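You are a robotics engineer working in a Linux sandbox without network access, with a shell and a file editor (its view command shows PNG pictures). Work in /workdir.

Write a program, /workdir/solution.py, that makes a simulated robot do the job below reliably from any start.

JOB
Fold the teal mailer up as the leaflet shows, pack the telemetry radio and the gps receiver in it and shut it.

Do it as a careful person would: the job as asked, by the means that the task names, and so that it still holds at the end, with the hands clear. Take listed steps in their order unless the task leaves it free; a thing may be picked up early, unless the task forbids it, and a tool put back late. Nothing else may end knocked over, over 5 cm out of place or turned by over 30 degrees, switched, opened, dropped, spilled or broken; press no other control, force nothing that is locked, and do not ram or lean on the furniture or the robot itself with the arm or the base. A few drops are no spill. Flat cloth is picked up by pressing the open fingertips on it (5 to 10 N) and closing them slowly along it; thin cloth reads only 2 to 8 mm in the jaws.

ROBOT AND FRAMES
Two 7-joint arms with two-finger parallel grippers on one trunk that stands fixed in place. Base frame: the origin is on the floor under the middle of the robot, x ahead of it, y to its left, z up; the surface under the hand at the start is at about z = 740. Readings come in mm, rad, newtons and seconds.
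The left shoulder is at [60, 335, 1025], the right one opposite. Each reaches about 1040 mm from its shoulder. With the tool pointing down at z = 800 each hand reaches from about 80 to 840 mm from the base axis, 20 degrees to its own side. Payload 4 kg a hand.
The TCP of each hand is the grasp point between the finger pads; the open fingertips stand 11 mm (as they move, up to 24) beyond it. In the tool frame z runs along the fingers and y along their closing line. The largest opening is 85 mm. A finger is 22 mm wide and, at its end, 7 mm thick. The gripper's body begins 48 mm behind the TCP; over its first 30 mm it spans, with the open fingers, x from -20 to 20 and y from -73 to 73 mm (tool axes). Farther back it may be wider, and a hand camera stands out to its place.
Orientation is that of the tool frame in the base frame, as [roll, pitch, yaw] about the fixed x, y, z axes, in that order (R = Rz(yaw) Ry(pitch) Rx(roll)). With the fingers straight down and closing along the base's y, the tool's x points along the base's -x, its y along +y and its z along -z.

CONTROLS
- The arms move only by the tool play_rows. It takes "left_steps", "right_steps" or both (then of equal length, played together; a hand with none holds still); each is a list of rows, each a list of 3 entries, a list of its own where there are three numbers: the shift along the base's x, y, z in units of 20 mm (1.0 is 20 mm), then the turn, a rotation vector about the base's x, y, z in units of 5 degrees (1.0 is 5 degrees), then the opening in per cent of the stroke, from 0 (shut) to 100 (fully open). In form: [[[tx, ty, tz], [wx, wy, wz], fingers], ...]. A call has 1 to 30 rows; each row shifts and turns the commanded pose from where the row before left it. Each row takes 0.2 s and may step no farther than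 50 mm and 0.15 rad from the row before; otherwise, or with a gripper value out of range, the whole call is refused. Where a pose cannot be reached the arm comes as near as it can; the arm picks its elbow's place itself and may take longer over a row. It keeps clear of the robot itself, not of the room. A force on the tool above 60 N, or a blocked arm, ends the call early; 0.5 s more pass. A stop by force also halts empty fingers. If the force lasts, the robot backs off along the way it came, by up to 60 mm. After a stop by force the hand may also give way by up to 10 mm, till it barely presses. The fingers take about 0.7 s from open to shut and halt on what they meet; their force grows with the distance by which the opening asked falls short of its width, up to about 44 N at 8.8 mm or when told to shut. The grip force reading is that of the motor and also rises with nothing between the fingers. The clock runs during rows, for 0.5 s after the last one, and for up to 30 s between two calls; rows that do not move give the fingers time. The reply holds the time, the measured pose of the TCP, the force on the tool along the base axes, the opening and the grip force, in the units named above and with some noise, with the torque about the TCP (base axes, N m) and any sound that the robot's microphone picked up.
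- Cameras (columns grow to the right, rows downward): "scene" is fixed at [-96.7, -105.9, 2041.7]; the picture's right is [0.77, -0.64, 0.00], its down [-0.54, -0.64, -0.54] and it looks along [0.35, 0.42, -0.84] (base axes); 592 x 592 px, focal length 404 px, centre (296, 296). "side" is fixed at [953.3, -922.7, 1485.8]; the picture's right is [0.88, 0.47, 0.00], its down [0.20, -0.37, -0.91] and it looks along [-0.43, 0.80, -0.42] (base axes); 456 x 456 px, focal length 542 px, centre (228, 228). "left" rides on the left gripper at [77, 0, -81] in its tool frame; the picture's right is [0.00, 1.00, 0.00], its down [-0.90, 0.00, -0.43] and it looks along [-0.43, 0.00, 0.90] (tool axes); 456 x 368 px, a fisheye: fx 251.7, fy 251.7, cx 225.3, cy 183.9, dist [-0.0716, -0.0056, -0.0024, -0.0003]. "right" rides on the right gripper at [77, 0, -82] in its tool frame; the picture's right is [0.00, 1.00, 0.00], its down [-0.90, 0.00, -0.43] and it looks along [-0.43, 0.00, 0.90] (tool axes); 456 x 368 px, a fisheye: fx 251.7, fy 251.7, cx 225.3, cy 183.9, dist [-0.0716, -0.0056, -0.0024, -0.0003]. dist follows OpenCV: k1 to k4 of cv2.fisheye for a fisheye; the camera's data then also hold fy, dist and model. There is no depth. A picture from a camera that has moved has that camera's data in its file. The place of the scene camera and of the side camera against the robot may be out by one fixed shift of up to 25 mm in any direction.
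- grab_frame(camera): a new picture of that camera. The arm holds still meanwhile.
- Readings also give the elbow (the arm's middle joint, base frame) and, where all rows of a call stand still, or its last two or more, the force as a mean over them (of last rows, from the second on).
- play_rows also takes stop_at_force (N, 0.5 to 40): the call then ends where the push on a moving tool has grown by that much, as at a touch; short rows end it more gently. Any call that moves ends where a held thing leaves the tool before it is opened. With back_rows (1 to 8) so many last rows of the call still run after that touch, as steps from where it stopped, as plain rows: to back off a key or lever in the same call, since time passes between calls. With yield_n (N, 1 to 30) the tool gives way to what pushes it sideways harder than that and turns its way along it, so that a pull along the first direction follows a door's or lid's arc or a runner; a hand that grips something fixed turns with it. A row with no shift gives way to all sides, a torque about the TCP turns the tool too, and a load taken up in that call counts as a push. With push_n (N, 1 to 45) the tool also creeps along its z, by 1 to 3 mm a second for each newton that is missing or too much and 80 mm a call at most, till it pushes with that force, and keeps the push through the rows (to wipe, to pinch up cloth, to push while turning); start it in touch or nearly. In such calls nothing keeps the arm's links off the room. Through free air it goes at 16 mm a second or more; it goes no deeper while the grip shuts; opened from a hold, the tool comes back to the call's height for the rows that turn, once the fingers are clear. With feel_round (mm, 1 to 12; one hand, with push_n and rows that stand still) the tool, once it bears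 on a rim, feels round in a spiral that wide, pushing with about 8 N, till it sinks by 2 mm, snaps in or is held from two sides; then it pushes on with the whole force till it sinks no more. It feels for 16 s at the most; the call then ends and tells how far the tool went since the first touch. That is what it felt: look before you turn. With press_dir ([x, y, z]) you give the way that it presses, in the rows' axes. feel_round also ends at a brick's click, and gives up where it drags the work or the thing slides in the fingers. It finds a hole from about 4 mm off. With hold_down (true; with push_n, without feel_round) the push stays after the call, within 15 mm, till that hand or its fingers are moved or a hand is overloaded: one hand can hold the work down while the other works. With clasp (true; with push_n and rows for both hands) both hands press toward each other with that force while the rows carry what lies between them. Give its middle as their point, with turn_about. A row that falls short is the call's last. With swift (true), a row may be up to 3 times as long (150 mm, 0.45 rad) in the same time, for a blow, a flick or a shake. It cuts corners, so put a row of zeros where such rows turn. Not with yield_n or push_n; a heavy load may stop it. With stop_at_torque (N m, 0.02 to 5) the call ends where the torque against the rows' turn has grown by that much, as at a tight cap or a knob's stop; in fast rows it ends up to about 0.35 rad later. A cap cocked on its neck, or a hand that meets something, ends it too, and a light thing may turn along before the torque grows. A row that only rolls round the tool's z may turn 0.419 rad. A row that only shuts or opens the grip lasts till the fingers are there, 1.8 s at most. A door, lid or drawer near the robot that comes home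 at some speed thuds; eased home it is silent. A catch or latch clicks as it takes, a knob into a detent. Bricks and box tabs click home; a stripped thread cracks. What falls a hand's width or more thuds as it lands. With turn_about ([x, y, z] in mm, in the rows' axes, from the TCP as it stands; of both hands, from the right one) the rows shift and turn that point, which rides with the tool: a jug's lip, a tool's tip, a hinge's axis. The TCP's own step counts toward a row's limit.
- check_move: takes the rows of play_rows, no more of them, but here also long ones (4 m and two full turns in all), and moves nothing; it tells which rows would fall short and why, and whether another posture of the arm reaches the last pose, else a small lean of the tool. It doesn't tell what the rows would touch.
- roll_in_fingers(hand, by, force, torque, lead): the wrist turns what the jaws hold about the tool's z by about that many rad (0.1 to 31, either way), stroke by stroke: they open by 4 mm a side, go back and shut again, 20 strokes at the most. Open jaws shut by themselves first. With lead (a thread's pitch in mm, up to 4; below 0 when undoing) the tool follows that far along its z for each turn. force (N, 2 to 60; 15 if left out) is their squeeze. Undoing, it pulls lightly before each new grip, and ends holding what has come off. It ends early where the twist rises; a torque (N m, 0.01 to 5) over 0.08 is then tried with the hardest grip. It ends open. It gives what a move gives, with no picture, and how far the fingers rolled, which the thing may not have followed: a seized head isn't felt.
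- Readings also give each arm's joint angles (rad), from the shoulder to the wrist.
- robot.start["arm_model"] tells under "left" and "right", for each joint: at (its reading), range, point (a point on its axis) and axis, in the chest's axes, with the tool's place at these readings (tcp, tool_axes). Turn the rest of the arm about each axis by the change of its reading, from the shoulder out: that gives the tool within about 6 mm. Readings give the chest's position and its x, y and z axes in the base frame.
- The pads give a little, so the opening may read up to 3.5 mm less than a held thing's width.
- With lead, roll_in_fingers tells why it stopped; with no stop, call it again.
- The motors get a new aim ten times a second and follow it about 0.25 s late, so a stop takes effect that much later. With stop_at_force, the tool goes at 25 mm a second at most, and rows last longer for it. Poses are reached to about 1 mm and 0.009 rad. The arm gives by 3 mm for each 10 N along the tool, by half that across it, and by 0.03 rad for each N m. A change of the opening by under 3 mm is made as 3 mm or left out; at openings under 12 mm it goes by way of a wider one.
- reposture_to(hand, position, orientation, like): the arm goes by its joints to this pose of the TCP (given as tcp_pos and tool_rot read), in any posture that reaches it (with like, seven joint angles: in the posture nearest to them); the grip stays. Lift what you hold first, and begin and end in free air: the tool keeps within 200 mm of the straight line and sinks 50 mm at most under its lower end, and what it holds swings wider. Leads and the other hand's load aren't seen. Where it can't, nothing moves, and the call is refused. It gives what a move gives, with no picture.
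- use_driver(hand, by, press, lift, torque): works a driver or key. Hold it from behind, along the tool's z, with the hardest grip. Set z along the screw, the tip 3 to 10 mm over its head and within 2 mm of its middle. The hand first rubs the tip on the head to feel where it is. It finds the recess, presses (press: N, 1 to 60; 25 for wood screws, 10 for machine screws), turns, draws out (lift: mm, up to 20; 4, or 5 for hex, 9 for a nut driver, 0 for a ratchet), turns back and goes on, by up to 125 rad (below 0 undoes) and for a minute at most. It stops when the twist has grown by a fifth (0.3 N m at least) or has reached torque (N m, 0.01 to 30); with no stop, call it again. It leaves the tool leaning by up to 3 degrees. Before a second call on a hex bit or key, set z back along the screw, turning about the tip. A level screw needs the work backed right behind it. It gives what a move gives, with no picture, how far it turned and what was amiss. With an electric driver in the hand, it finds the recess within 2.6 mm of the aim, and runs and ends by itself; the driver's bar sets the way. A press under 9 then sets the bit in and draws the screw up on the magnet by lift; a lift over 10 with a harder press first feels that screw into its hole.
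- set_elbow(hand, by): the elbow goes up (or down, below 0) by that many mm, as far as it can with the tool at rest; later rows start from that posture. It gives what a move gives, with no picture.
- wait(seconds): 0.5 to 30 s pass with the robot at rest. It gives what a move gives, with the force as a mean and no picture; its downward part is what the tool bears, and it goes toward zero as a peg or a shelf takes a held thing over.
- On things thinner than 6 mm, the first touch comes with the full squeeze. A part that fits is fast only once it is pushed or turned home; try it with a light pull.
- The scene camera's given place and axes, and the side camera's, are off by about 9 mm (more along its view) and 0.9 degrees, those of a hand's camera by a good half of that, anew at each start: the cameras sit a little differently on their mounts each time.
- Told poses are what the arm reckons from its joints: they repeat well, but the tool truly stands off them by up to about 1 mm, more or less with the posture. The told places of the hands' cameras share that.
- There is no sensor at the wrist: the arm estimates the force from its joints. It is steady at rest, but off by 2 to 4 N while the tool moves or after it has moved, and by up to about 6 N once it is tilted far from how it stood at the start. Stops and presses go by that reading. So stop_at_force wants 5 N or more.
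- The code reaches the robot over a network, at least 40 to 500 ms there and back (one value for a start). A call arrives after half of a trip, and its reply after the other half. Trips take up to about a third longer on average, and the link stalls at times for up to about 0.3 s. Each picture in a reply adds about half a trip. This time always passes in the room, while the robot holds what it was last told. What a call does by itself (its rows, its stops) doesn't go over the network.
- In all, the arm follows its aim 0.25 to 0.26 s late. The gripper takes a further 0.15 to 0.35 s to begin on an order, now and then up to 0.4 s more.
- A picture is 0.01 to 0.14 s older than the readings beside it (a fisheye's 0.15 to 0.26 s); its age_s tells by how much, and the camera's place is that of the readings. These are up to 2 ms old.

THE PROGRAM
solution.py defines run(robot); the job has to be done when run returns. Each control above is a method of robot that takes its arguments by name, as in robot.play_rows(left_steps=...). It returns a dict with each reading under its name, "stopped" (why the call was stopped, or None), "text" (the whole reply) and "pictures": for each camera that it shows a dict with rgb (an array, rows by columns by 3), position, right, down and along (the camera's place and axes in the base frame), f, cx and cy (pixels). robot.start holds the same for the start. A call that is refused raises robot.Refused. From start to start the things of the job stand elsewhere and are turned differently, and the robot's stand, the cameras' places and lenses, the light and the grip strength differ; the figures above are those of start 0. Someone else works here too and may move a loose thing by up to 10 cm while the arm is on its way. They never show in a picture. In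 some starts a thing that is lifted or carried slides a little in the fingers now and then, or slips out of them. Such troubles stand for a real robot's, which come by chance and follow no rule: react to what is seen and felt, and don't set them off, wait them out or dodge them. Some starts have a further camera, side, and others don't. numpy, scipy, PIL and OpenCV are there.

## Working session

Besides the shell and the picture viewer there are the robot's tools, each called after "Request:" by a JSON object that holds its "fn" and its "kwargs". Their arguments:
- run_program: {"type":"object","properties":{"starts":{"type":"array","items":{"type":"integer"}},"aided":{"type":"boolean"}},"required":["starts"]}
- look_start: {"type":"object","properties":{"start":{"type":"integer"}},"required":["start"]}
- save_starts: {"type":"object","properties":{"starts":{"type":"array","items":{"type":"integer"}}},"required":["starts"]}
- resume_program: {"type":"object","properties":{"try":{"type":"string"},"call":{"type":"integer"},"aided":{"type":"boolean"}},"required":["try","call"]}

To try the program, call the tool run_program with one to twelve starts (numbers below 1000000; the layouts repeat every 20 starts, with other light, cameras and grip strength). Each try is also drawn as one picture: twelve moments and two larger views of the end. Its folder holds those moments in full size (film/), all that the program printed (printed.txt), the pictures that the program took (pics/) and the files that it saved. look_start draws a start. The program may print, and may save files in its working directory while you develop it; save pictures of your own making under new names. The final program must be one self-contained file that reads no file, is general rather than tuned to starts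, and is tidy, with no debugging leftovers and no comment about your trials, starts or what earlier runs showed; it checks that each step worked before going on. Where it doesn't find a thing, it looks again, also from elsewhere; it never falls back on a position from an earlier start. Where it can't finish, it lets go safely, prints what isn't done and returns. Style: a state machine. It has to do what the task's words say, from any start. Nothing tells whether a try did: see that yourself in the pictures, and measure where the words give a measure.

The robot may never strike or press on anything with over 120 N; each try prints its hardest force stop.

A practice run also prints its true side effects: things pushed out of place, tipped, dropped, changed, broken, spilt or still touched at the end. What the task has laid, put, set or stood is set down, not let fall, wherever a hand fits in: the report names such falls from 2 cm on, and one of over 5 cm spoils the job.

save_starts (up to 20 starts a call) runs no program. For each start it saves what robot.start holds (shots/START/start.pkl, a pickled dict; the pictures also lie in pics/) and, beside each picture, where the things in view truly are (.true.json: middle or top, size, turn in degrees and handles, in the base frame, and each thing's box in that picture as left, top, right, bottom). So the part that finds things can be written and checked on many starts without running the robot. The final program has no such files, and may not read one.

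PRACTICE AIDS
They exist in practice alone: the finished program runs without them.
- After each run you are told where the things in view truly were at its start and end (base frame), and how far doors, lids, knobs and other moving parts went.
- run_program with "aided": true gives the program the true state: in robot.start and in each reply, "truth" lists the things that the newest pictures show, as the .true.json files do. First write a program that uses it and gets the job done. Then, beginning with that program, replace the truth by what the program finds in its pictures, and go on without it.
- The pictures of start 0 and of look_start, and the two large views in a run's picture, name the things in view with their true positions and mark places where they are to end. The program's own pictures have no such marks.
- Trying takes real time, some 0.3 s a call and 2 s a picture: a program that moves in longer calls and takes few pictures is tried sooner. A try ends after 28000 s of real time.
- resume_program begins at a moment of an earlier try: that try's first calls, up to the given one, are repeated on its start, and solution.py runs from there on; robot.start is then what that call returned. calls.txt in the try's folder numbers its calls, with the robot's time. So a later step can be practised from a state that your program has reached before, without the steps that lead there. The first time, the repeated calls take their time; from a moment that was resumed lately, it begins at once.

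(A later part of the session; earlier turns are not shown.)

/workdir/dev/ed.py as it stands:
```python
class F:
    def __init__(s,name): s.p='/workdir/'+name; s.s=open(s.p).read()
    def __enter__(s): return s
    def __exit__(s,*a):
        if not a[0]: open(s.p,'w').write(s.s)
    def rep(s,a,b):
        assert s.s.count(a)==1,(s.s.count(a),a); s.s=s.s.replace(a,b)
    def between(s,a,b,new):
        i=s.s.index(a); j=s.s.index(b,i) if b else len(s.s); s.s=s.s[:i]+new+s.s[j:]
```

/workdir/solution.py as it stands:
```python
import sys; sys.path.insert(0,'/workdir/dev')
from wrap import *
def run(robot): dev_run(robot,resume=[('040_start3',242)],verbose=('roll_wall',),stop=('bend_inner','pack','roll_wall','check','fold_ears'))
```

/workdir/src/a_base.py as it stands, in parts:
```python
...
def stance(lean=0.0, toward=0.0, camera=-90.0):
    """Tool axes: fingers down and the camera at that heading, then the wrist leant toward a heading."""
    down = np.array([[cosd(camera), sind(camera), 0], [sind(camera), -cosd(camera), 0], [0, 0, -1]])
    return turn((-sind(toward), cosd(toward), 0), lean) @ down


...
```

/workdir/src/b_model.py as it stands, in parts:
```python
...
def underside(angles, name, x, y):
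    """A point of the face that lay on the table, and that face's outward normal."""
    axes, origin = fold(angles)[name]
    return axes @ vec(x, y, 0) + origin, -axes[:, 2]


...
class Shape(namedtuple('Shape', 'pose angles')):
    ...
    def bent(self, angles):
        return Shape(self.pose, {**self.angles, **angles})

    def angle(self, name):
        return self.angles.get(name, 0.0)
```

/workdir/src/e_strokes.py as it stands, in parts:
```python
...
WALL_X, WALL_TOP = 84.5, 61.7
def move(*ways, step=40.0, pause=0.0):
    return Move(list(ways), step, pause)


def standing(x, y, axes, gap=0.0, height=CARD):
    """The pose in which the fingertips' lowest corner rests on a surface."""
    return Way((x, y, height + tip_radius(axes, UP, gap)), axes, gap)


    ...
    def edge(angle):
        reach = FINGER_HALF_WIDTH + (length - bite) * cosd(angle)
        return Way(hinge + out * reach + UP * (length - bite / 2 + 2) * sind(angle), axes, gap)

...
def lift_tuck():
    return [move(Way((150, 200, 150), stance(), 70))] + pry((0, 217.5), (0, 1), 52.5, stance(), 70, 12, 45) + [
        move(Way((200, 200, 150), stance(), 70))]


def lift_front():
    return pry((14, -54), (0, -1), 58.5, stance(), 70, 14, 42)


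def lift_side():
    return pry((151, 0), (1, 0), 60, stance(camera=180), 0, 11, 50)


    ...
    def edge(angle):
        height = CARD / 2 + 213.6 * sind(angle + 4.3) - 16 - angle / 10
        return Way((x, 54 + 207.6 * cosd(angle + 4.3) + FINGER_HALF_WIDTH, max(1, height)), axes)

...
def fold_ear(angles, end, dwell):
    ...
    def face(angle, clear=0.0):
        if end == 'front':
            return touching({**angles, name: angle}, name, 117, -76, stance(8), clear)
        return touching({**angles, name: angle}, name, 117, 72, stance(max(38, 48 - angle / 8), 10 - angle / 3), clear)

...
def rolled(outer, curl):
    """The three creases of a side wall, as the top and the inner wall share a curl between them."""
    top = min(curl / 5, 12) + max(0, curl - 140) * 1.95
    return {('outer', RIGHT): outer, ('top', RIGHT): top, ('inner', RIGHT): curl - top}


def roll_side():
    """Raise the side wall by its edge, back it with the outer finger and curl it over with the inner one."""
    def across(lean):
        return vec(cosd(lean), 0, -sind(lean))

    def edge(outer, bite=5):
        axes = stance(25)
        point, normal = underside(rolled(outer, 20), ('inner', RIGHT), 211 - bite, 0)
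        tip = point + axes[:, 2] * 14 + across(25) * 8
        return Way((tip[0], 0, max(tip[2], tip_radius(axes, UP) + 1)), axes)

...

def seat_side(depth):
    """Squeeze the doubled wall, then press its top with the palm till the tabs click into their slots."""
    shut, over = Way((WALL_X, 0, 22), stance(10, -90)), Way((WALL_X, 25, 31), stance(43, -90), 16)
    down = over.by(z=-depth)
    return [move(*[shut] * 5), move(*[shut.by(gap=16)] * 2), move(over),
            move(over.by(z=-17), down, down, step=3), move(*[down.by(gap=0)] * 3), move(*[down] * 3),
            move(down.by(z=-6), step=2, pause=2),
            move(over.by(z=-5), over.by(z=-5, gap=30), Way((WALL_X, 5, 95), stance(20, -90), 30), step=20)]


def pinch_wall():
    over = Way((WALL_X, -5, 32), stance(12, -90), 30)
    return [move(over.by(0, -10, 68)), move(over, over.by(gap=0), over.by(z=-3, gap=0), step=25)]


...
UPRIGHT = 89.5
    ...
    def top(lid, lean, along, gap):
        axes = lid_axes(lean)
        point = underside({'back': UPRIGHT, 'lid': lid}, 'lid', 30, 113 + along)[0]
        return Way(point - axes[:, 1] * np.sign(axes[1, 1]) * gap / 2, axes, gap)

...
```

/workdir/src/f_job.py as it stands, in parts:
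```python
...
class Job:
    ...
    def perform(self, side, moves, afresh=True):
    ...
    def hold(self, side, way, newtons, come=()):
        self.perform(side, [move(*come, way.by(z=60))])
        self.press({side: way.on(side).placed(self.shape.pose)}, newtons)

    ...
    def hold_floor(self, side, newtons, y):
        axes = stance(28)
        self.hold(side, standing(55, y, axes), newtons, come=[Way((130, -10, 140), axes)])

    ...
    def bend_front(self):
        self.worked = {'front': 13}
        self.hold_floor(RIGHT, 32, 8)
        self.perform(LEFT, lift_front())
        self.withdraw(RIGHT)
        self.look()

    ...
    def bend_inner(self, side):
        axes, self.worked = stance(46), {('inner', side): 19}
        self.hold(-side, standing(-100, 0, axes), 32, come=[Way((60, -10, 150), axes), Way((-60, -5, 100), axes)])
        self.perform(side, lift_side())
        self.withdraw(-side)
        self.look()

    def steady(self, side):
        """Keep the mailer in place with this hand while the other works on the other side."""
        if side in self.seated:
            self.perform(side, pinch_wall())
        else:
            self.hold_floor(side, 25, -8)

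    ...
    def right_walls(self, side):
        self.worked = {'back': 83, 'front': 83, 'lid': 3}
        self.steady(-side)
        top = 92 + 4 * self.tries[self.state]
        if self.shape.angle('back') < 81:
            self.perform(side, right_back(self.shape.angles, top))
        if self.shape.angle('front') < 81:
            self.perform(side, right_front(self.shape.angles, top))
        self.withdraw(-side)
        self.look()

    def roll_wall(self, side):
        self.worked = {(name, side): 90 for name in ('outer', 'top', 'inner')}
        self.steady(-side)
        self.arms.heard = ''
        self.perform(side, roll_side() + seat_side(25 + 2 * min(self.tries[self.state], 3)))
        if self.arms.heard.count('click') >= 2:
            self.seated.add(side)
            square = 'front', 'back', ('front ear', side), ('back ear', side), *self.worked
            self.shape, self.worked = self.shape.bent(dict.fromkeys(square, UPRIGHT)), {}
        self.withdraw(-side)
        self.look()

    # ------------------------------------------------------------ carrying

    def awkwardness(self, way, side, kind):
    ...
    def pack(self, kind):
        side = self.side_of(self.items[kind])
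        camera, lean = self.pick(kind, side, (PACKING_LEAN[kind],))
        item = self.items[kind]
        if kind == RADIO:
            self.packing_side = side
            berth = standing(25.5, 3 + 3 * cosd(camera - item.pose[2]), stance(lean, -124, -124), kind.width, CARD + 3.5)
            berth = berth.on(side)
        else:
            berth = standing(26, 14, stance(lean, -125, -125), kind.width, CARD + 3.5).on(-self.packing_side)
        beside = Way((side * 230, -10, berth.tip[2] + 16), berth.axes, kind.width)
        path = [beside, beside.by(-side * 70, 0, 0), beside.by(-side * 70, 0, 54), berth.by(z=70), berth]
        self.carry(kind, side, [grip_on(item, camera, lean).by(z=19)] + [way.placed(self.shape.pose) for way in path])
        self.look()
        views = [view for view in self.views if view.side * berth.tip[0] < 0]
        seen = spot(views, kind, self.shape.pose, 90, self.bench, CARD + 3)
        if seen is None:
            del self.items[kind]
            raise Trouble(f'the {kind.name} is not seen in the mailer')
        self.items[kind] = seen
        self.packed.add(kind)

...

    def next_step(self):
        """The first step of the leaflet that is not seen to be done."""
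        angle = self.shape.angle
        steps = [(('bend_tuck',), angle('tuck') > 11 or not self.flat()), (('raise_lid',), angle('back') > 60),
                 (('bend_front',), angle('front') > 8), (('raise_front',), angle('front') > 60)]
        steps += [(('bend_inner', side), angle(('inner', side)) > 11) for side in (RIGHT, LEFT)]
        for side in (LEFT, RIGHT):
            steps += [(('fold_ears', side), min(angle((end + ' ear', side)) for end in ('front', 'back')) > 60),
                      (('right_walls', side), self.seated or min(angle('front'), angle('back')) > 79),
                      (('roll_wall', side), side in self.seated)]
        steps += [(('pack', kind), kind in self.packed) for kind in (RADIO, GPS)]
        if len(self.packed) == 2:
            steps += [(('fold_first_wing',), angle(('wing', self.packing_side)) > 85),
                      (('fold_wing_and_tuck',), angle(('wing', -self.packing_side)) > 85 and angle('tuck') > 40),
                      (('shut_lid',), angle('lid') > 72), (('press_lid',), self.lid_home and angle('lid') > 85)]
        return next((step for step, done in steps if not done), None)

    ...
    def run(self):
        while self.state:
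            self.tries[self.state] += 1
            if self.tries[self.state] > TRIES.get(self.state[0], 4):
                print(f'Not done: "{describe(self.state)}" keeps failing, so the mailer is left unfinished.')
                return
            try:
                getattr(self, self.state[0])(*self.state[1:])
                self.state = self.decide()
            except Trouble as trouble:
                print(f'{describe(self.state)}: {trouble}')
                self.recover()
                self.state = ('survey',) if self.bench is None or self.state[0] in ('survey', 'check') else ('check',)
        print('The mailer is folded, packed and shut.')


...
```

```bash
cd /workdir && python3 - <<'E'
import sys; sys.path.insert(0,'dev')
from ed import F
with F('src/e_strokes.py') as f:
    f.rep("52.5, stance(), 70, 12, 45)","52.5, stance(), 70, 14, 45)")
    f.rep("58.5, stance(), 70, 14, 42)","58.5, stance(), 70, 21, 46)")
    f.rep("stance(camera=180), 0, 11, 50)","stance(camera=180), 0, 12, 50)")
    f.rep("name, 117, 72, stance(max(38, 48 - angle / 8), 10 - angle / 3), clear)","name, 120, 73, stance(np.interp(angle, (50, 100), (50, 38)), 10 - angle / 3), clear)")
    f.rep('''    def edge(outer, bite=5):
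        axes = stance(25)
        point, normal = underside(rolled(outer, 20), ('inner', RIGHT), 211 - bite, 0)
        tip = point + axes[:, 2] * 14 + across(25) * 8
''','''    def edge(outer, bite=7):
        axes = stance(34)
        point = underside(rolled(outer, 20), ('inner', RIGHT), 211 - bite, 0)[0]
        tip = point + axes[:, 2] * min(14 + outer / 2, 20) + across(34) * 8
''')
    f.between("def seat_side(depth):","def pinch_wall",'''SADDLE = Way((WALL_X, 25, 31), stance(43, -90), 16)


def straddle_wall():
    """Squeeze the doubled wall, then lean over till the palm lies on its top."""
    shut = Way((WALL_X, 0, 22), stance(10, -90))
    return [move(*[shut] * 5), move(*[shut.by(gap=16)] * 2), move(SADDLE), move(SADDLE.by(z=-17), step=3)]


def seat_wall(depth):
    """Under the palm's load, squeeze the tabs past their slots and let them slide back in."""
    down = SADDLE.by(z=-depth)
    return [move(down, down, step=3), move(*[down.by(gap=0)] * 3), move(*[down] * 3)]


def leave_wall():
    return [move(SADDLE.by(z=-33), step=2, pause=2),
            move(SADDLE.by(z=-5), SADDLE.by(z=-5, gap=30), Way((WALL_X, 5, 95), stance(20, -90), 30), step=20)]


''')
with F('src/f_job.py') as f:
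    f.s=f.s.replace("self.hold_floor(RIGHT, 32, 8)","self.hold_floor(RIGHT, 34, 16)")
    f.rep('''        self.hold(-side, standing(-100, 0, axes), 32, come=[Way((60, -10, 150), axes), Way((-60, -5, 100), axes)])
''','''        if self.shape.angle(('back ear', side)) > 30:
            self.steady(-side)
        else:
            self.hold(-side, standing(-100, 0, axes), 32, come=[Way((60, -10, 150), axes), Way((-60, -5, 100), axes)])
''')
    f.rep('''        self.arms.heard = ''
        self.perform(side, roll_side() + seat_side(25 + 2 * min(self.tries[self.state], 3)))
        if self.arms.heard.count('click') >= 2:
            self.seated.add(side)
            square = 'front', 'back', ('front ear', side), ('back ear', side), *self.worked
            self.shape, self.worked = self.shape.bent(dict.fromkeys(square, UPRIGHT)), {}
''','''        self.arms.heard = ''
        self.perform(side, roll_side() + straddle_wall())
        for depth in (27, 31, 32, 32):
            self.perform(side, seat_wall(depth), afresh=False)
            if self.arms.heard.count('click') >= 2:
                self.seated.add(side)
                square = 'front', 'back', ('front ear', side), ('back ear', side), *self.worked
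                self.shape, self.worked = self.shape.bent(dict.fromkeys(square, UPRIGHT)), {}
                break
        self.perform(side, leave_wall(), afresh=False)
''')
    f.rep("steps += [(('bend_inner', side), angle(('inner', side)) > 11) for side in (RIGHT, LEFT)]",
          "steps += [(('bend_inner', side), side in self.seated or self.edge_height(side) > 11) for side in (RIGHT, LEFT)]")
    f.rep('''    def next_step(self):''','''    def edge_height(self, side):
        return underside(self.shape.angles, ('inner', side), side * 211, 0)[0][2]

    def next_step(self):''')
    f.rep("if self.shape.angle('front') < 81:","if self.shape.angle('front') < 82:")
    f.rep("standing(26, 14, stance(lean, -125, -125)","standing(26, 15, stance(lean, -125, -125)")
    f.rep("TRIES.get(self.state[0], 4)","TRIES.get(self.state[0], 5)")
E
python3 dev/dry2.py 9 && ./dv "verbose=('shut_lid',)"; ./lf 040_start0 'pack tel' 'pack tel' 100 | head -2;  K=0.9 python3 dev/show.py 040_start0 281 288 292 294
```

```text
start [-51.8 492.2  -6.5] lid 1 [ 40. 380.   0.] wall [  0. 495.   0.] [array([-351. ,  587. ,   18.4]), array([283.3, 532.4,   0. ])]
  bend_front | card bod 2.8 r(55,15,7)
  raise_front | card bod 2.8 r(55,15,7)
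  bend_inner 1 | card wris 2.8 l(100,0,67)
  bend_inner -1 | card wris 2.8 r(-100,0,67)
  roll_wall -1 | card pad -4.0 l(-84,0,22) | card pal -13.6 l(-84,25,3)
  fold_ears 1 | card pad -4.7 l(-84,-4,28)
  roll_wall 1 | card pad -4.7 l(-84,-4,28) | card pad -4.5 r(84,0,22) | card pal -11.6 r(84,24,3)
  fold_first_wing | card out 2.0 r(32,-31,4) | card in 2.6 r(32,-31,7)
  fold_wing_and_tuck | card in 2.5 l(36,-31,5) | card back -4.3 r(46,52,101) | card pad 1.2 l(-89,-31,67)
  shut_lid | card pad 1.5 r(89,-31,70) | HAND 7.0 r(89,-31,79)out+/cam
  press_lid | card pad -4.8 l(0,-36,57)
The mailer is folded, packed and shut.
slides 2 time 597.0 calls 231
#279 595s pack telemetry radio 
  TROUBLE Trouble('the telemetry radio is not between the fingers')
```

View /workdir/v/a.png

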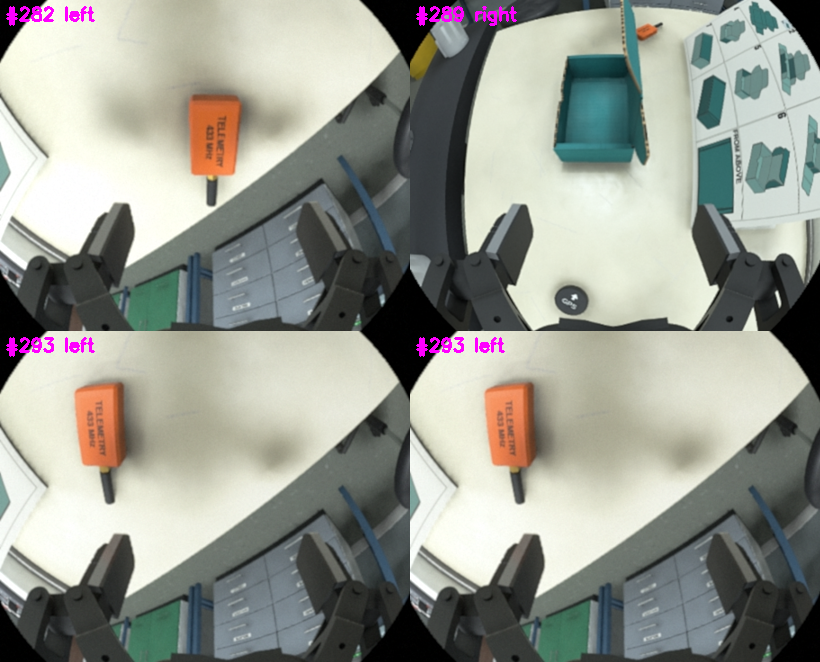

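```bash
cd /workdir; ls; wc -l src/*.py; cat solution.py; cat dv; cat summ2
```

```text
build.py
camlib.py
dev
dryf
dv
lf
ll
pics
runs
shots
solution.py
src
start0
summ.py
summ2
v
  231 src/a_base.py
   97 src/b_model.py
  197 src/c_sight.py
  228 src/d_bench.py
  278 src/e_strokes.py
  570 src/f_job.py
 1601 total
import sys; sys.path.insert(0,'/workdir/dev')
from wrap import *
def run(robot): dev_run(robot,verbose=('shut_lid',))
#!/bin/bash
# writes a dev solution.py with the given keyword arguments; a snapshot of src is taken so edits do not disturb a run
cat > /workdir/solution.py <<X
import sys; sys.path.insert(0,'/workdir/dev')
from wrap import *
def run(robot): dev_run(robot,$1)
X
#!/bin/bash
# brief: the sequence of states with repeats, troubles and the final line
for d in /workdir/runs/$1*; do echo "== $(basename $d): $(grep -E '^#' $d/log.txt | cut -d' ' -f3- | sed 's/ *(.*//; s/ *$//' | sort | uniq -c | awk '$1>1{printf "%s;",$0}' | tr -s ' ')"; grep -B1 TROUBLE $d/log.txt | grep -v '^--' | cut -c1-130; grep -A12 Traceback $d/log.txt; tail -1 $d/log.txt; done
```

```bash
cd /workdir; cat src/f_job.py
```

```text
from e_strokes import *
# ---------------------------------------------------------------- taking hold of the items

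HOME = Way((300, 460, 300), stance(camera=-125), STROKE)
HOME_JOINTS = (-0.65, 0.4, -1.05, 1.55, 0.35, 1.4, 2.1)
OVERVIEWS = Way((430, 400, 310), stance(camera=-125), STROKE), Way((170, 370, 310), stance(), STROKE)
INSPECTIONS = (eye(vec(40, 580, 0), stance(15, -90), 350), eye(vec(0, 490, 0), stance(25, -45, -135), 290),
               eye(vec(0, 510, 0), stance(22, 0, 180), 330))
PACKING_LEAN = {RADIO: 12.0, GPS: 19.0}
GRIP_AHEAD = {RADIO: 9.0, GPS: 0.0}


def grip_on(item, camera, lean, rest=0.0):
    """The hand shut on an item, with its camera at a heading and its wrist leant that way."""
    x, y = placed((GRIP_AHEAD[item.kind], 0), item.pose)
    return standing(x, y, stance(lean, camera, camera), item.kind.width, rest + 3.5)


def opened(way, gap):
    """The same pose of the wrist with another opening."""
    return Way(way.tcp + way.axes[:, 2] * tip_reach(gap), way.axes, gap)


def inward(way, side):
    """How far the camera is turned inward from the way to the shoulder, near which the wrist's roll ends."""
    to_shoulder = heading(SHOULDER * (side, 1, 1) - way.tip)
    return (side * (to_shoulder - heading(way.axes[:, 0])) + 90) % 360 - 90


def hand_balls(way):
    """Centres and radii of balls that roughly fill a hand."""
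    balls = [(0, 0, -110, 44), (0, 0, -180, 50), (81, 0, -90, 28)]
    for sign in (1, -1):
        balls += [(0, sign * (way.gap / 2 + 2), 10, 10), (0, sign * (way.gap / 2 + 15), -28, 18), (0, sign * 48, -68, 21)]
    balls = np.array(balls)
    return way.tcp + balls[:, :3] @ way.axes.T, balls[:, 3]


# ---------------------------------------------------------------- the job

TRIES = {'slide': 24, 'check': 12, 'survey': 8}


class Job:
    """A state machine. After each action the hands look, and what they see decides the next state."""

    def __init__(self, robot):
        self.arms = Arms(robot)
        self.mounts = {side: np.zeros(6) for side in HAND}
        self.shape, self.bench, self.views = Shape(vec(0, 500, 0), {}), None, []
        self.lid_side = self.lid_pose = self.wall_pose = None
        self.items, self.packed, self.seated = {}, set(), set()
        self.legs, self.packing_side, self.carrier, self.lid_home = [], None, None, False
        self.state, self.tries, self.worked = ('survey',), Counter(), {}

    # ------------------------------------------------------------ moving

    def go(self, paths):
        self.arms.play({side: self.round_lid(side, path[0]) + path + path[-1:] for side, path in paths.items()}, free=True)

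    def round_lid(self, side, goal):
        """A waypoint for a hand that turns its camera between inward and forward, clear of the raised lid."""
        ends = [way.placed(inverse(self.shape.pose)).on(side) for way in (self.arms.aim[side], goal)]
        inward_ends = sum(abs(heading(way.axes[:, 0])) > 150 for way in ends)
        if self.flat() or inward_ends != 1 or min(way.tip[0] for way in ends) > 185:
            return []
        return [CORNER.by(gap=ends[1].gap).on(side).placed(self.shape.pose)]

    def perform(self, side, moves, afresh=True):
        for number, (ways, step, pause) in enumerate(moves):
            path = [way.on(side).placed(self.shape.pose) for way in ways]
            if afresh and number == 0:
                self.arms.play({side: self.round_lid(side, path[0]) + path}, step, free=True)
            else:
                self.arms.play({side: path}, step)
            if pause:
                self.arms.wait(pause)

    def press(self, ways, newtons):
        """Bear down from poses that just touch, and go on bearing down."""
        self.arms.play({side: [way.by(z=22)] for side, way in ways.items()}, free=True)
        if not self.arms.play({side: [way.by(z=4)] for side, way in ways.items()}, touch=14):
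            raise Trouble('something lies under the fingertips')
        idle = {side: self.arms.force(side)[2] for side in ways}
        depth = dict.fromkeys(ways, 0.45 * newtons)
        for _ in range(3):
            self.arms.play({side: [way.by(z=-depth[side])] * 3 for side, way in ways.items()}, step=4)
            missing = {side: newtons - self.arms.force(side)[2] + idle[side] for side in ways}
            if max(map(abs, missing.values())) < 4:
                break
            depth = {side: min(depth[side] + 0.5 * missing[side], 0.8 * newtons + 2) for side in ways}

    def hold(self, side, way, newtons, come=()):
        self.perform(side, [move(*come, way.by(z=60))])
        self.press({side: way.on(side).placed(self.shape.pose)}, newtons)

    def withdraw(self, *sides, away=(0, 0, 70)):
        """Let go, and draw away."""
        paths = {}
        for side in sides:
            aim, now = self.arms.aim[side], self.arms.measured(side)
            eased = aim.by(z=max(now.tip[2] - aim.tip[2], 0) + 3)
            if now.gap > aim.gap + 4:
                eased = opened(eased, min(now.gap + 16, STROKE))
            paths[side] = [eased] * 3 + [eased.by(z=6), eased.by(side * away[0], away[1], 6 + away[2])]
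        self.arms.play(paths, step=25, free=True)

    def post(self, side):
        angle = np.clip(self.shape.pose[2], -12, 12) * (abs(self.shape.pose[2]) < 45)
        return POST.on(side).placed((*placed((0, 15), self.shape.pose), angle))

    def rest(self, *sides):
        self.go({side: [self.post(side)] for side in sides})

    # ------------------------------------------------------------ looking

    def view(self, side):
        return View(self.arms.picture(side), side, self.mounts[side])

    def survey(self):
        """Look over the bench with both hands; the blank's known outline calibrates their cameras."""
        for side in HAND:
            here = self.arms.aim[side]
            try:
                self.go({side: [Way(HOME.on(side).tip, here.axes, STROKE)]})
            except Trouble:
                self.arms.settle(side)
        for side in HAND:
            self.arms.reposture(side, HOME.on(side), HOME_JOINTS)
        views = []
        for way in OVERVIEWS:
            self.go({side: [way.on(side)] for side in HAND})
            views += [self.view(side) for side in HAND]
        self.go({side: [HOME.on(side)] for side in HAND})
        if self.flat():
            for side in HAND:
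                for way in INSPECTIONS:
                    self.go({side: [way.on(side)]})
                    views.append(self.view(side))
                self.go({side: [HOME.on(side)]})
            fit = search(views[2:], Shape(vec(0, 500, 0), self.shape.angles), 340, 180)
            fit = refine(views, fit.shape, calibrate=True, reaches=(12, 9, 5, 3, 2, 2))
            if fit.edges < 600 or fit.share < 0.8:
                raise Trouble('the flat mailer is not seen clearly')
            self.shape, self.bench = fit.shape, Bench(views, fit.shape)
            self.find_items(views)
            self.bench.mark_clutter(self.items.values())
            self.lid_side, self.lid_pose = lid_station(self.bench)
            self.wall_pose, self.legs = wall_station(self.bench), []
        else:
            self.shape = search(views, self.shape, 200, 60).shape
            self.find_items(views)

    def find_items(self, views):
        for kind in {RADIO, GPS} - self.packed:
            item = spot(views, kind, (0, 550), 600, self.bench)
            if item:
                self.items[kind] = item
            else:
                self.items.pop(kind, None)

    def look(self, hopeful=True):
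        """Measure the mailer's pose, and the creases that have just been worked."""
        views = []
        for side in HAND:
            if {('wing', side), ('back ear', side)} & set(self.worked):
                self.rest(-side)
                self.perform(side, [move(FRONT, FRONT)])
                views.append(self.view(side))
        self.rest(*HAND)
        self.views = [self.view(side) for side in HAND]
        loose = [] if self.flat() else ['lid'] if self.seated else ['back', 'lid']
        self.shape = measure(self.views + views, self.shape.bent(self.worked) if hopeful else self.shape, {*self.worked, *loose})
        self.worked = {}

    def check(self):
        self.look(hopeful=False)

    def flat(self):
        return bool(self.shape.angle('back') < 10)

    # ------------------------------------------------------------ sliding the mailer

    def off(self, pose):
        """How far the mailer is from a pose, in units of what is tolerated."""
        miss = self.shape.pose - pose
        return max(abs(miss[0]) / 16, abs(miss[1]) / 10, abs(wrap(miss[2])) / 3.5)

    def slide(self):
        """One stroke toward the next pose on the way, with both hands bearing on the card."""
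        start, end = self.shape.pose, self.legs[0]
        if self.flat() and abs(wrap(end[2] - start[2])) > 50:
            poses = poses_between(start, end)
            end = poses[int(len(poses) * 50 / abs(wrap(end[2] - start[2]))) - 1]
        pivot = vec(0, 10 if self.flat() else -32 if self.seated else -15)
        shift, angle = placed(pivot, end) - placed(pivot, start), wrap(end[2] - start[2])
        across = -angle / 2 if self.flat() else start[2]
        shares = 1.12 * np.linspace(0, 1, int(max(np.linalg.norm(shift) / 12, abs(angle) / 6)) + 4)
        paths = {}
        for side in HAND:
            if side in self.seated:
                way = wall_corner(22, 87).by(y=-pivot[1])
                paths[side] = [way.on(side).placed((*(placed(pivot, start) + k * shift), across + k * angle)) for k in shares]
            else:
                spots = [placed((side * (105 if self.flat() else 125), 0),
                                (*(placed(pivot, start) + k * shift), across + k * angle)) for k in shares]
                paths[side] = [standing(x, y, stance(camera=-90 - 20 * side)) for x, y in spots]
        self.go({side: [path[0].by(side * 40, -20, 90)] for side, path in paths.items()})
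        self.press({side: path[0] for side, path in paths.items()}, 14)
        self.arms.play({side: [way.by(z=self.arms.aim[side].tip[2] - path[0].tip[2]) for way in path]
                        for side, path in paths.items()})
        self.withdraw(*HAND)
        self.shape = Shape(vec(*end), self.shape.angles)
        self.look()

    # ------------------------------------------------------------ folding

    def dwell(self, seconds):
        return min(seconds * self.tries[self.state], 20)

    def hold_floor(self, side, newtons, y):
        axes = stance(28)
        self.hold(side, standing(55, y, axes), newtons, come=[Way((130, -10, 140), axes)])

    def bend_tuck(self):
        side, self.worked = self.lid_side, {'tuck': 19}
        self.hold(-side, standing(0, 135, stance(25, -90), STROKE), 32)
        self.perform(side, lift_tuck())
        self.withdraw(-side)
        self.look()

    def raise_lid(self):
        side, axes = self.lid_side, stance(45, 0, 180)
        self.worked = {'back': 84, 'lid': 3, 'tuck': 19}
        self.hold(-side, standing(141, -23, axes, 43), 25, come=[Way((200, -25, 90), axes, 43)])
        self.perform(side, fold_back(self.dwell(6)))
        self.withdraw(-side)
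        self.look()

    def bend_front(self):
        self.worked = {'front': 13}
        self.hold_floor(RIGHT, 34, 16)
        self.perform(LEFT, lift_front())
        self.withdraw(RIGHT)
        self.look()

    def raise_front(self):
        self.worked = {'front': 82}
        self.hold_floor(RIGHT, 34, 16)
        self.perform(LEFT, fold_front(self.dwell(6)))
        self.withdraw(RIGHT)
        self.look()

    def bend_inner(self, side):
        axes, self.worked = stance(46), {('inner', side): 19}
        if self.shape.angle(('back ear', side)) > 30:
            self.steady(-side)
        else:
            self.hold(-side, standing(-100, 0, axes), 32, come=[Way((60, -10, 150), axes), Way((-60, -5, 100), axes)])
        self.perform(side, lift_side())
        self.withdraw(-side)
        self.look()

    def steady(self, side):
        """Keep the mailer in place with this hand while the other works on the other side."""
        if side in self.seated:
            self.perform(side, pinch_wall())
        else:
            self.hold_floor(side, 25, -8)

    def fold_ears(self, side):
        self.worked = {('back ear', side): 92, ('front ear', side): 96}
        if not self.seated:
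            self.worked.update({end: self.shape.angle(end) - 12 for end in ('back', 'front')})
        self.steady(-side)
        for end in ('back', 'front'):
            self.perform(side, fold_ear(self.shape.angles, end, self.dwell(4)))
        self.withdraw(-side)
        self.look()

    def right_walls(self, side):
        self.worked = {'back': 83, 'front': 83, 'lid': 3}
        self.steady(-side)
        top = 92 + 4 * self.tries[self.state]
        if self.shape.angle('back') < 81:
            self.perform(side, right_back(self.shape.angles, top))
        if self.shape.angle('front') < 82:
            self.perform(side, right_front(self.shape.angles, top))
        self.withdraw(-side)
        self.look()

    def roll_wall(self, side):
        self.worked = {(name, side): 90 for name in ('outer', 'top', 'inner')}
        self.steady(-side)
        self.arms.heard = ''
        self.perform(side, roll_side() + straddle_wall())
        for depth in (27, 31, 32, 32):
            self.perform(side, seat_wall(depth), afresh=False)
            if self.arms.heard.count('click') >= 2:
                self.seated.add(side)
                square = 'front', 'back', ('front ear', side), ('back ear', side), *self.worked
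                self.shape, self.worked = self.shape.bent(dict.fromkeys(square, UPRIGHT)), {}
                break
        self.perform(side, leave_wall(), afresh=False)
        self.withdraw(-side)
        self.look()

    # ------------------------------------------------------------ carrying

    def awkwardness(self, way, side, kind):
        """Zero for a pose that the arm takes easily, with the open hand clear of everything else."""
        centres, radii = hand_balls(opened(way, kind.width + 24))
        points = np.concatenate([hull[1] for hull in self.shape.points(HULLS)])
        points = points[points[:, 2] > 6]
        gaps = [on_grid(self.bench.clear, centres) + 0.4 * centres[:, 2] - radii - 10]
        if len(points):
            gaps.append(np.linalg.norm(centres[:, None] - points, axis=-1).min(axis=1) - radii - 5)
        gaps += [np.hypot(np.maximum(item.distance(centres[:, :2]), 0), np.maximum(centres[:, 2] - ITEM_HEIGHT, 0))
                 - radii for item in self.items.values() if item.kind != kind]
        return (max(0, -np.min(gaps)) + max(strain(way, side), strain(way.by(z=60), side))
                + max(0, abs(inward(way, side) - 97) - 92))

    def best_grip(self, item, side, leans):
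        cameras = item.pose[2] + vec(0, 180) if item.kind == RADIO else np.arange(-180, 180, 15)

        def cost(choice):
            way = grip_on(item, *choice)
            return self.awkwardness(way, side, item.kind) + 0.01 * abs(inward(way, side) - 40) + 0.01 * abs(choice[1])

        return min(((camera, lean) for camera in cameras for lean in leans), key=cost)

    def side_of(self, item):
        return RIGHT if item.pose[0] > self.shape.pose[0] else LEFT

    def pick(self, kind, side, leans):
        """Hover until the item lies where it is thought to, then grip it. Returns the camera's heading and the lean."""
        for _ in range(5):
            item = self.items[kind]
            camera, lean = self.best_grip(item, side, leans)
            grip = grip_on(item, camera, lean)
            ready = opened(grip, kind.width + 24)
            if self.arms.aim[side].tip[2] > 120:
                self.go({side: [opened(ready, STROKE).by(z=130)]})
            self.go({side: [opened(ready, STROKE).by(z=55)]})
            seen = spot([self.view(side)], kind, item.pose, 140, self.bench)
            if seen is None:
                del self.items[kind]
                raise Trouble(f'the {kind.name} is not where it was')
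            self.items[kind] = seen
            if np.linalg.norm(seen.pose[:2] - item.pose[:2]) < 12 and abs(wrap(seen.pose[2] - item.pose[2])) < 15:
                break
        else:
            raise Trouble(f'the {kind.name} does not lie still')
        camera += wrap(seen.pose[2] - item.pose[2])
        grip = grip_on(seen, camera, lean)
        ready = opened(grip, kind.width + 24)
        self.arms.play({side: [ready.by(z=22)]})
        if not self.arms.play({side: [ready]}, touch=12):
            raise Trouble(f'a finger comes down on something at the {kind.name}')
        self.arms.play({side: [opened(grip, kind.width - 10)] * 3})
        if abs(self.arms.width(side) - kind.width + 1) > 5:
            raise Trouble(f'the {kind.name} is not between the fingers')
        return camera, lean

    def carry(self, kind, side, path):
        """Take what is held through poses of its grip, set it down at the last and let go."""
        path, self.carrier = [opened(way, kind.width - 10) for way in path], side
        held = self.arms.play({side: path[:-1] + [path[-1].by(z=10)]}, step=25, carrying=True)
        if not held or self.arms.width(side) < kind.width - 6:
            self.carrier = None
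            del self.items[kind]
            raise Trouble(f'the {kind.name} has slipped out of the fingers')
        self.arms.play({side: [path[-1].by(z=-0.5)]}, touch=9)
        self.carrier = None
        free = opened(self.arms.aim[side], kind.width + 7)
        self.arms.play({side: [free] * 3})
        self.arms.play({side: [free.by(z=20), free.by(*(20 * UP - 85 * free.axes[:, 2]))]}, step=25, free=True)

    def room(self):
        stations = [self.lid_pose] * self.flat() + [self.wall_pose]
        legs = self.legs + [self.wall_pose] if self.flat() else self.legs
        return elbow_room(self.shape, legs, stations)

    @staticmethod
    def room_round(item, room):
        return float(np.min(room[item.distance(GRID) < CELL], initial=99))

    def park(self, kind):
        """Set an item down out of the way, where and how it can be taken for packing."""
        side = self.side_of(self.items[kind])
        camera, lean = self.pick(kind, side, (0, 12, 24, -12))
        item, room = self.items[kind], self.room()
        spare = np.minimum.reduce([room - 30, self.bench.inland - 38, self.bench.clear - 75]
                                  + [other.distance(GRID) - 90 for other in self.items.values() if other is not item])
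        span = np.linalg.norm(GRID - SHOULDER[:2] * (side, 1), axis=-1)
        costs = (6 * np.maximum(20 - spare, 0) + 3 * np.maximum(np.abs(span - 500) - 150, 0)
                 + 0.3 * np.linalg.norm(GRID - item.pose[:2], axis=-1))[::3, ::3]
        options = []
        for index in np.argsort(costs, axis=None)[:40]:
            place = GRID[::3, ::3].reshape(-1, 2)[index]
            blocked = shortfall(self.bench.clear, np.linspace(item.pose[:2], place, 20)[3:], 55)
            for angle in (20, 50, 80):
                toward = heading(SHOULDER[:2] * (side, 1) - place) - side * angle
                moved = Item(kind, vec(*place, wrap(item.pose[2] + toward - camera)))
                faults = (blocked + max(0, 5 - self.room_round(moved, room)) + max(0, 8 - self.room_round(moved, self.bench.inland))
                          + sum(self.awkwardness(grip_on(moved, toward, a), side, kind) for a in (lean, PACKING_LEAN[kind])))
                options.append((costs.flat[index] + 6 * faults + 0.05 * abs(wrap(toward - camera)), toward, moved))
        _, toward, moved = min(options, key=lambda option: option[0])
        start, end = grip_on(item, camera, lean), grip_on(moved, toward, lean)
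        self.carry(kind, side, [start.by(z=19), end.by(z=19), end])
        self.items[kind] = moved._replace(pose=moved.pose * (1, 1, kind == RADIO))
        self.look()

    def pack(self, kind):
        side = self.side_of(self.items[kind])
        camera, lean = self.pick(kind, side, (PACKING_LEAN[kind],))
        item = self.items[kind]
        if kind == RADIO:
            self.packing_side = side
            berth = standing(25.5, 3 + 3 * cosd(camera - item.pose[2]), stance(lean, -124, -124), kind.width, CARD + 3.5)
            berth = berth.on(side)
        else:
            berth = standing(26, 15, stance(lean, -125, -125), kind.width, CARD + 3.5).on(-self.packing_side)
        beside = Way((side * 230, -10, berth.tip[2] + 16), berth.axes, kind.width)
        path = [beside, beside.by(-side * 70, 0, 0), beside.by(-side * 70, 0, 54), berth.by(z=70), berth]
        self.carry(kind, side, [grip_on(item, camera, lean).by(z=19)] + [way.placed(self.shape.pose) for way in path])
        self.look()
        views = [view for view in self.views if view.side * berth.tip[0] < 0]
        seen = spot(views, kind, self.shape.pose, 90, self.bench, CARD + 3)
        if seen is None:
            del self.items[kind]
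            raise Trouble(f'the {kind.name} is not seen in the mailer')
        self.items[kind] = seen
        self.packed.add(kind)

    # ------------------------------------------------------------ shutting

    def hold_inside(self, side):
        way = standing(33, -31, stance(5)) if side != self.packing_side else standing(-37, -31, stance(18))
        self.hold(side, way, 30, come=[way.by(60, 0, 140), way.by(z=100)])

    def hold_corner(self, side, lean):
        self.hold(side, wall_corner(lean), 26, come=[Way((150, -20, 140), stance(15, -70))])

    def fold_first_wing(self):
        side = self.packing_side
        self.worked = {('wing', side): 102}
        self.hold_inside(-side)
        self.perform(side, fold_wing(self.dwell(4)) + leave_wing())
        self.withdraw(-side)
        self.look()

    def fold_wing_and_tuck(self):
        """The hand that folds the second wing keeps its pinch, so that the lid stands while the tuck flap is bent."""
        side = -self.packing_side
        self.worked = {('wing', side): 102, 'tuck': 57}
        if self.shape.angle(('wing', side)) > 85:
            self.hold_corner(-side, 22)
        else:
            self.hold_inside(-side)
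        self.perform(side, fold_wing(self.dwell(2)))
        self.arms.play({side: [self.arms.aim[side].by(z=-4)]})
        self.withdraw(-side)
        self.perform(-side, fold_tuck(self.dwell(2)))
        self.hold_corner(-side, 22)
        self.perform(side, leave_wing(), afresh=False)
        self.withdraw(-side)
        self.look()

    def shut_lid(self):
        side, self.worked = RIGHT if self.shape.pose[0] > 0 else LEFT, {'lid': 88, 'tuck': 90}
        self.hold_corner(-side, 42)
        self.perform(side, lower_lid())
        self.withdraw(-side, away=(30, 0, 0))
        self.perform(-side, [move(Way((175, -15, 110), stance(20, -50)))])
        self.rest(-side)
        self.perform(side, sink_lid(), afresh=False)
        self.look()

    def press_lid(self):
        """Push the lid a little past level; it is home where it gives way to that."""
        side, self.worked = RIGHT if self.shape.pose[0] > 0 else LEFT, {'lid': 90}
        level = standing(0, -36, stance(camera=-110), height=WALL_TOP)
        self.perform(side, [move(level.by(80, -20, 110), level.by(z=45))])
        self.arms.play({side: [level.by(z=-4.5).on(side).placed(self.shape.pose)]}, touch=22)
        self.arms.wait(2)
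        self.lid_home = self.arms.measured(side).tip[2] < level.tip[2] + 1
        self.withdraw(side)
        self.look()

    # ------------------------------------------------------------ the states

    def edge_height(self, side):
        return underside(self.shape.angles, ('inner', side), side * 211, 0)[0][2]

    def next_step(self):
        """The first step of the leaflet that is not seen to be done."""
        angle = self.shape.angle
        steps = [(('bend_tuck',), angle('tuck') > 11 or not self.flat()), (('raise_lid',), angle('back') > 60),
                 (('bend_front',), angle('front') > 8), (('raise_front',), angle('front') > 60)]
        steps += [(('bend_inner', side), side in self.seated or self.edge_height(side) > 11) for side in (RIGHT, LEFT)]
        for side in (LEFT, RIGHT):
            steps += [(('fold_ears', side), min(angle((end + ' ear', side)) for end in ('front', 'back')) > 60),
                      (('right_walls', side), self.seated or min(angle('front'), angle('back')) > 79),
                      (('roll_wall', side), side in self.seated)]
        steps += [(('pack', kind), kind in self.packed) for kind in (RADIO, GPS)]
        if len(self.packed) == 2:
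            steps += [(('fold_first_wing',), angle(('wing', self.packing_side)) > 85),
                      (('fold_wing_and_tuck',), angle(('wing', -self.packing_side)) > 85 and angle('tuck') > 40),
                      (('shut_lid',), angle('lid') > 72), (('press_lid',), self.lid_home and angle('lid') > 85)]
        return next((step for step, done in steps if not done), None)

    def decide(self):
        if self.bench is None or len(self.items) < 2:
            return 'survey',
        step = self.next_step()
        if step is None:
            return None
        station = self.lid_pose if self.flat() else self.wall_pose
        while self.legs and self.off(self.legs[0]) < (1 if len(self.legs) == 1 else 2):
            self.legs.pop(0)
        if step == ('press_lid',):
            return step
        if not self.legs and self.off(station) > (1.2 if self.flat() else 3 if self.seated else 2):
            self.legs = route(self.bench, self.shape, station)
        room = self.room()
        for kind, item in self.items.items():
            if kind not in self.packed and self.tries['park', kind] < 3:
                side = self.side_of(item)
                grip = grip_on(item, *self.best_grip(item, side, (PACKING_LEAN[kind],)))
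                if self.room_round(item, room) < 0 or step == ('pack', kind) and self.awkwardness(grip, side, kind) > 0:
                    return 'park', kind
        return ('slide',) if self.legs else step

    def recover(self):
        """Set down what is held, let go and raise both hands."""
        for side in HAND:
            try:
                aim = self.arms.aim[side]
                if side == self.carrier:
                    self.carrier = None
                    self.arms.play({side: [aim.by(z=8 - aim.tip[2])]}, touch=9)
                if aim.tip[2] < 200:
                    self.withdraw(side, away=-60 * aim.axes[:, 2] * (side, 1, 1))
                    self.go({side: [self.arms.aim[side].by(z=max(0, 220 - self.arms.aim[side].tip[2]))]})
            except Trouble:
                self.arms.settle(side)

    def run(self):
        while self.state:
            self.tries[self.state] += 1
            if self.tries[self.state] > TRIES.get(self.state[0], 5):
                print(f'Not done: "{describe(self.state)}" keeps failing, so the mailer is left unfinished.')
                return
            try:
                getattr(self, self.state[0])(*self.state[1:])
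                self.state = self.decide()
            except Trouble as trouble:
                print(f'{describe(self.state)}: {trouble}')
                self.recover()
                self.state = ('survey',) if self.bench is None or self.state[0] in ('survey', 'check') else ('check',)
        print('The mailer is folded, packed and shut.')


def describe(state):
    return ' '.join([state[0].replace('_', ' ')] + [HAND.get(part) or part.name for part in state[1:]])


def run(robot):
    Job(robot).run()
```

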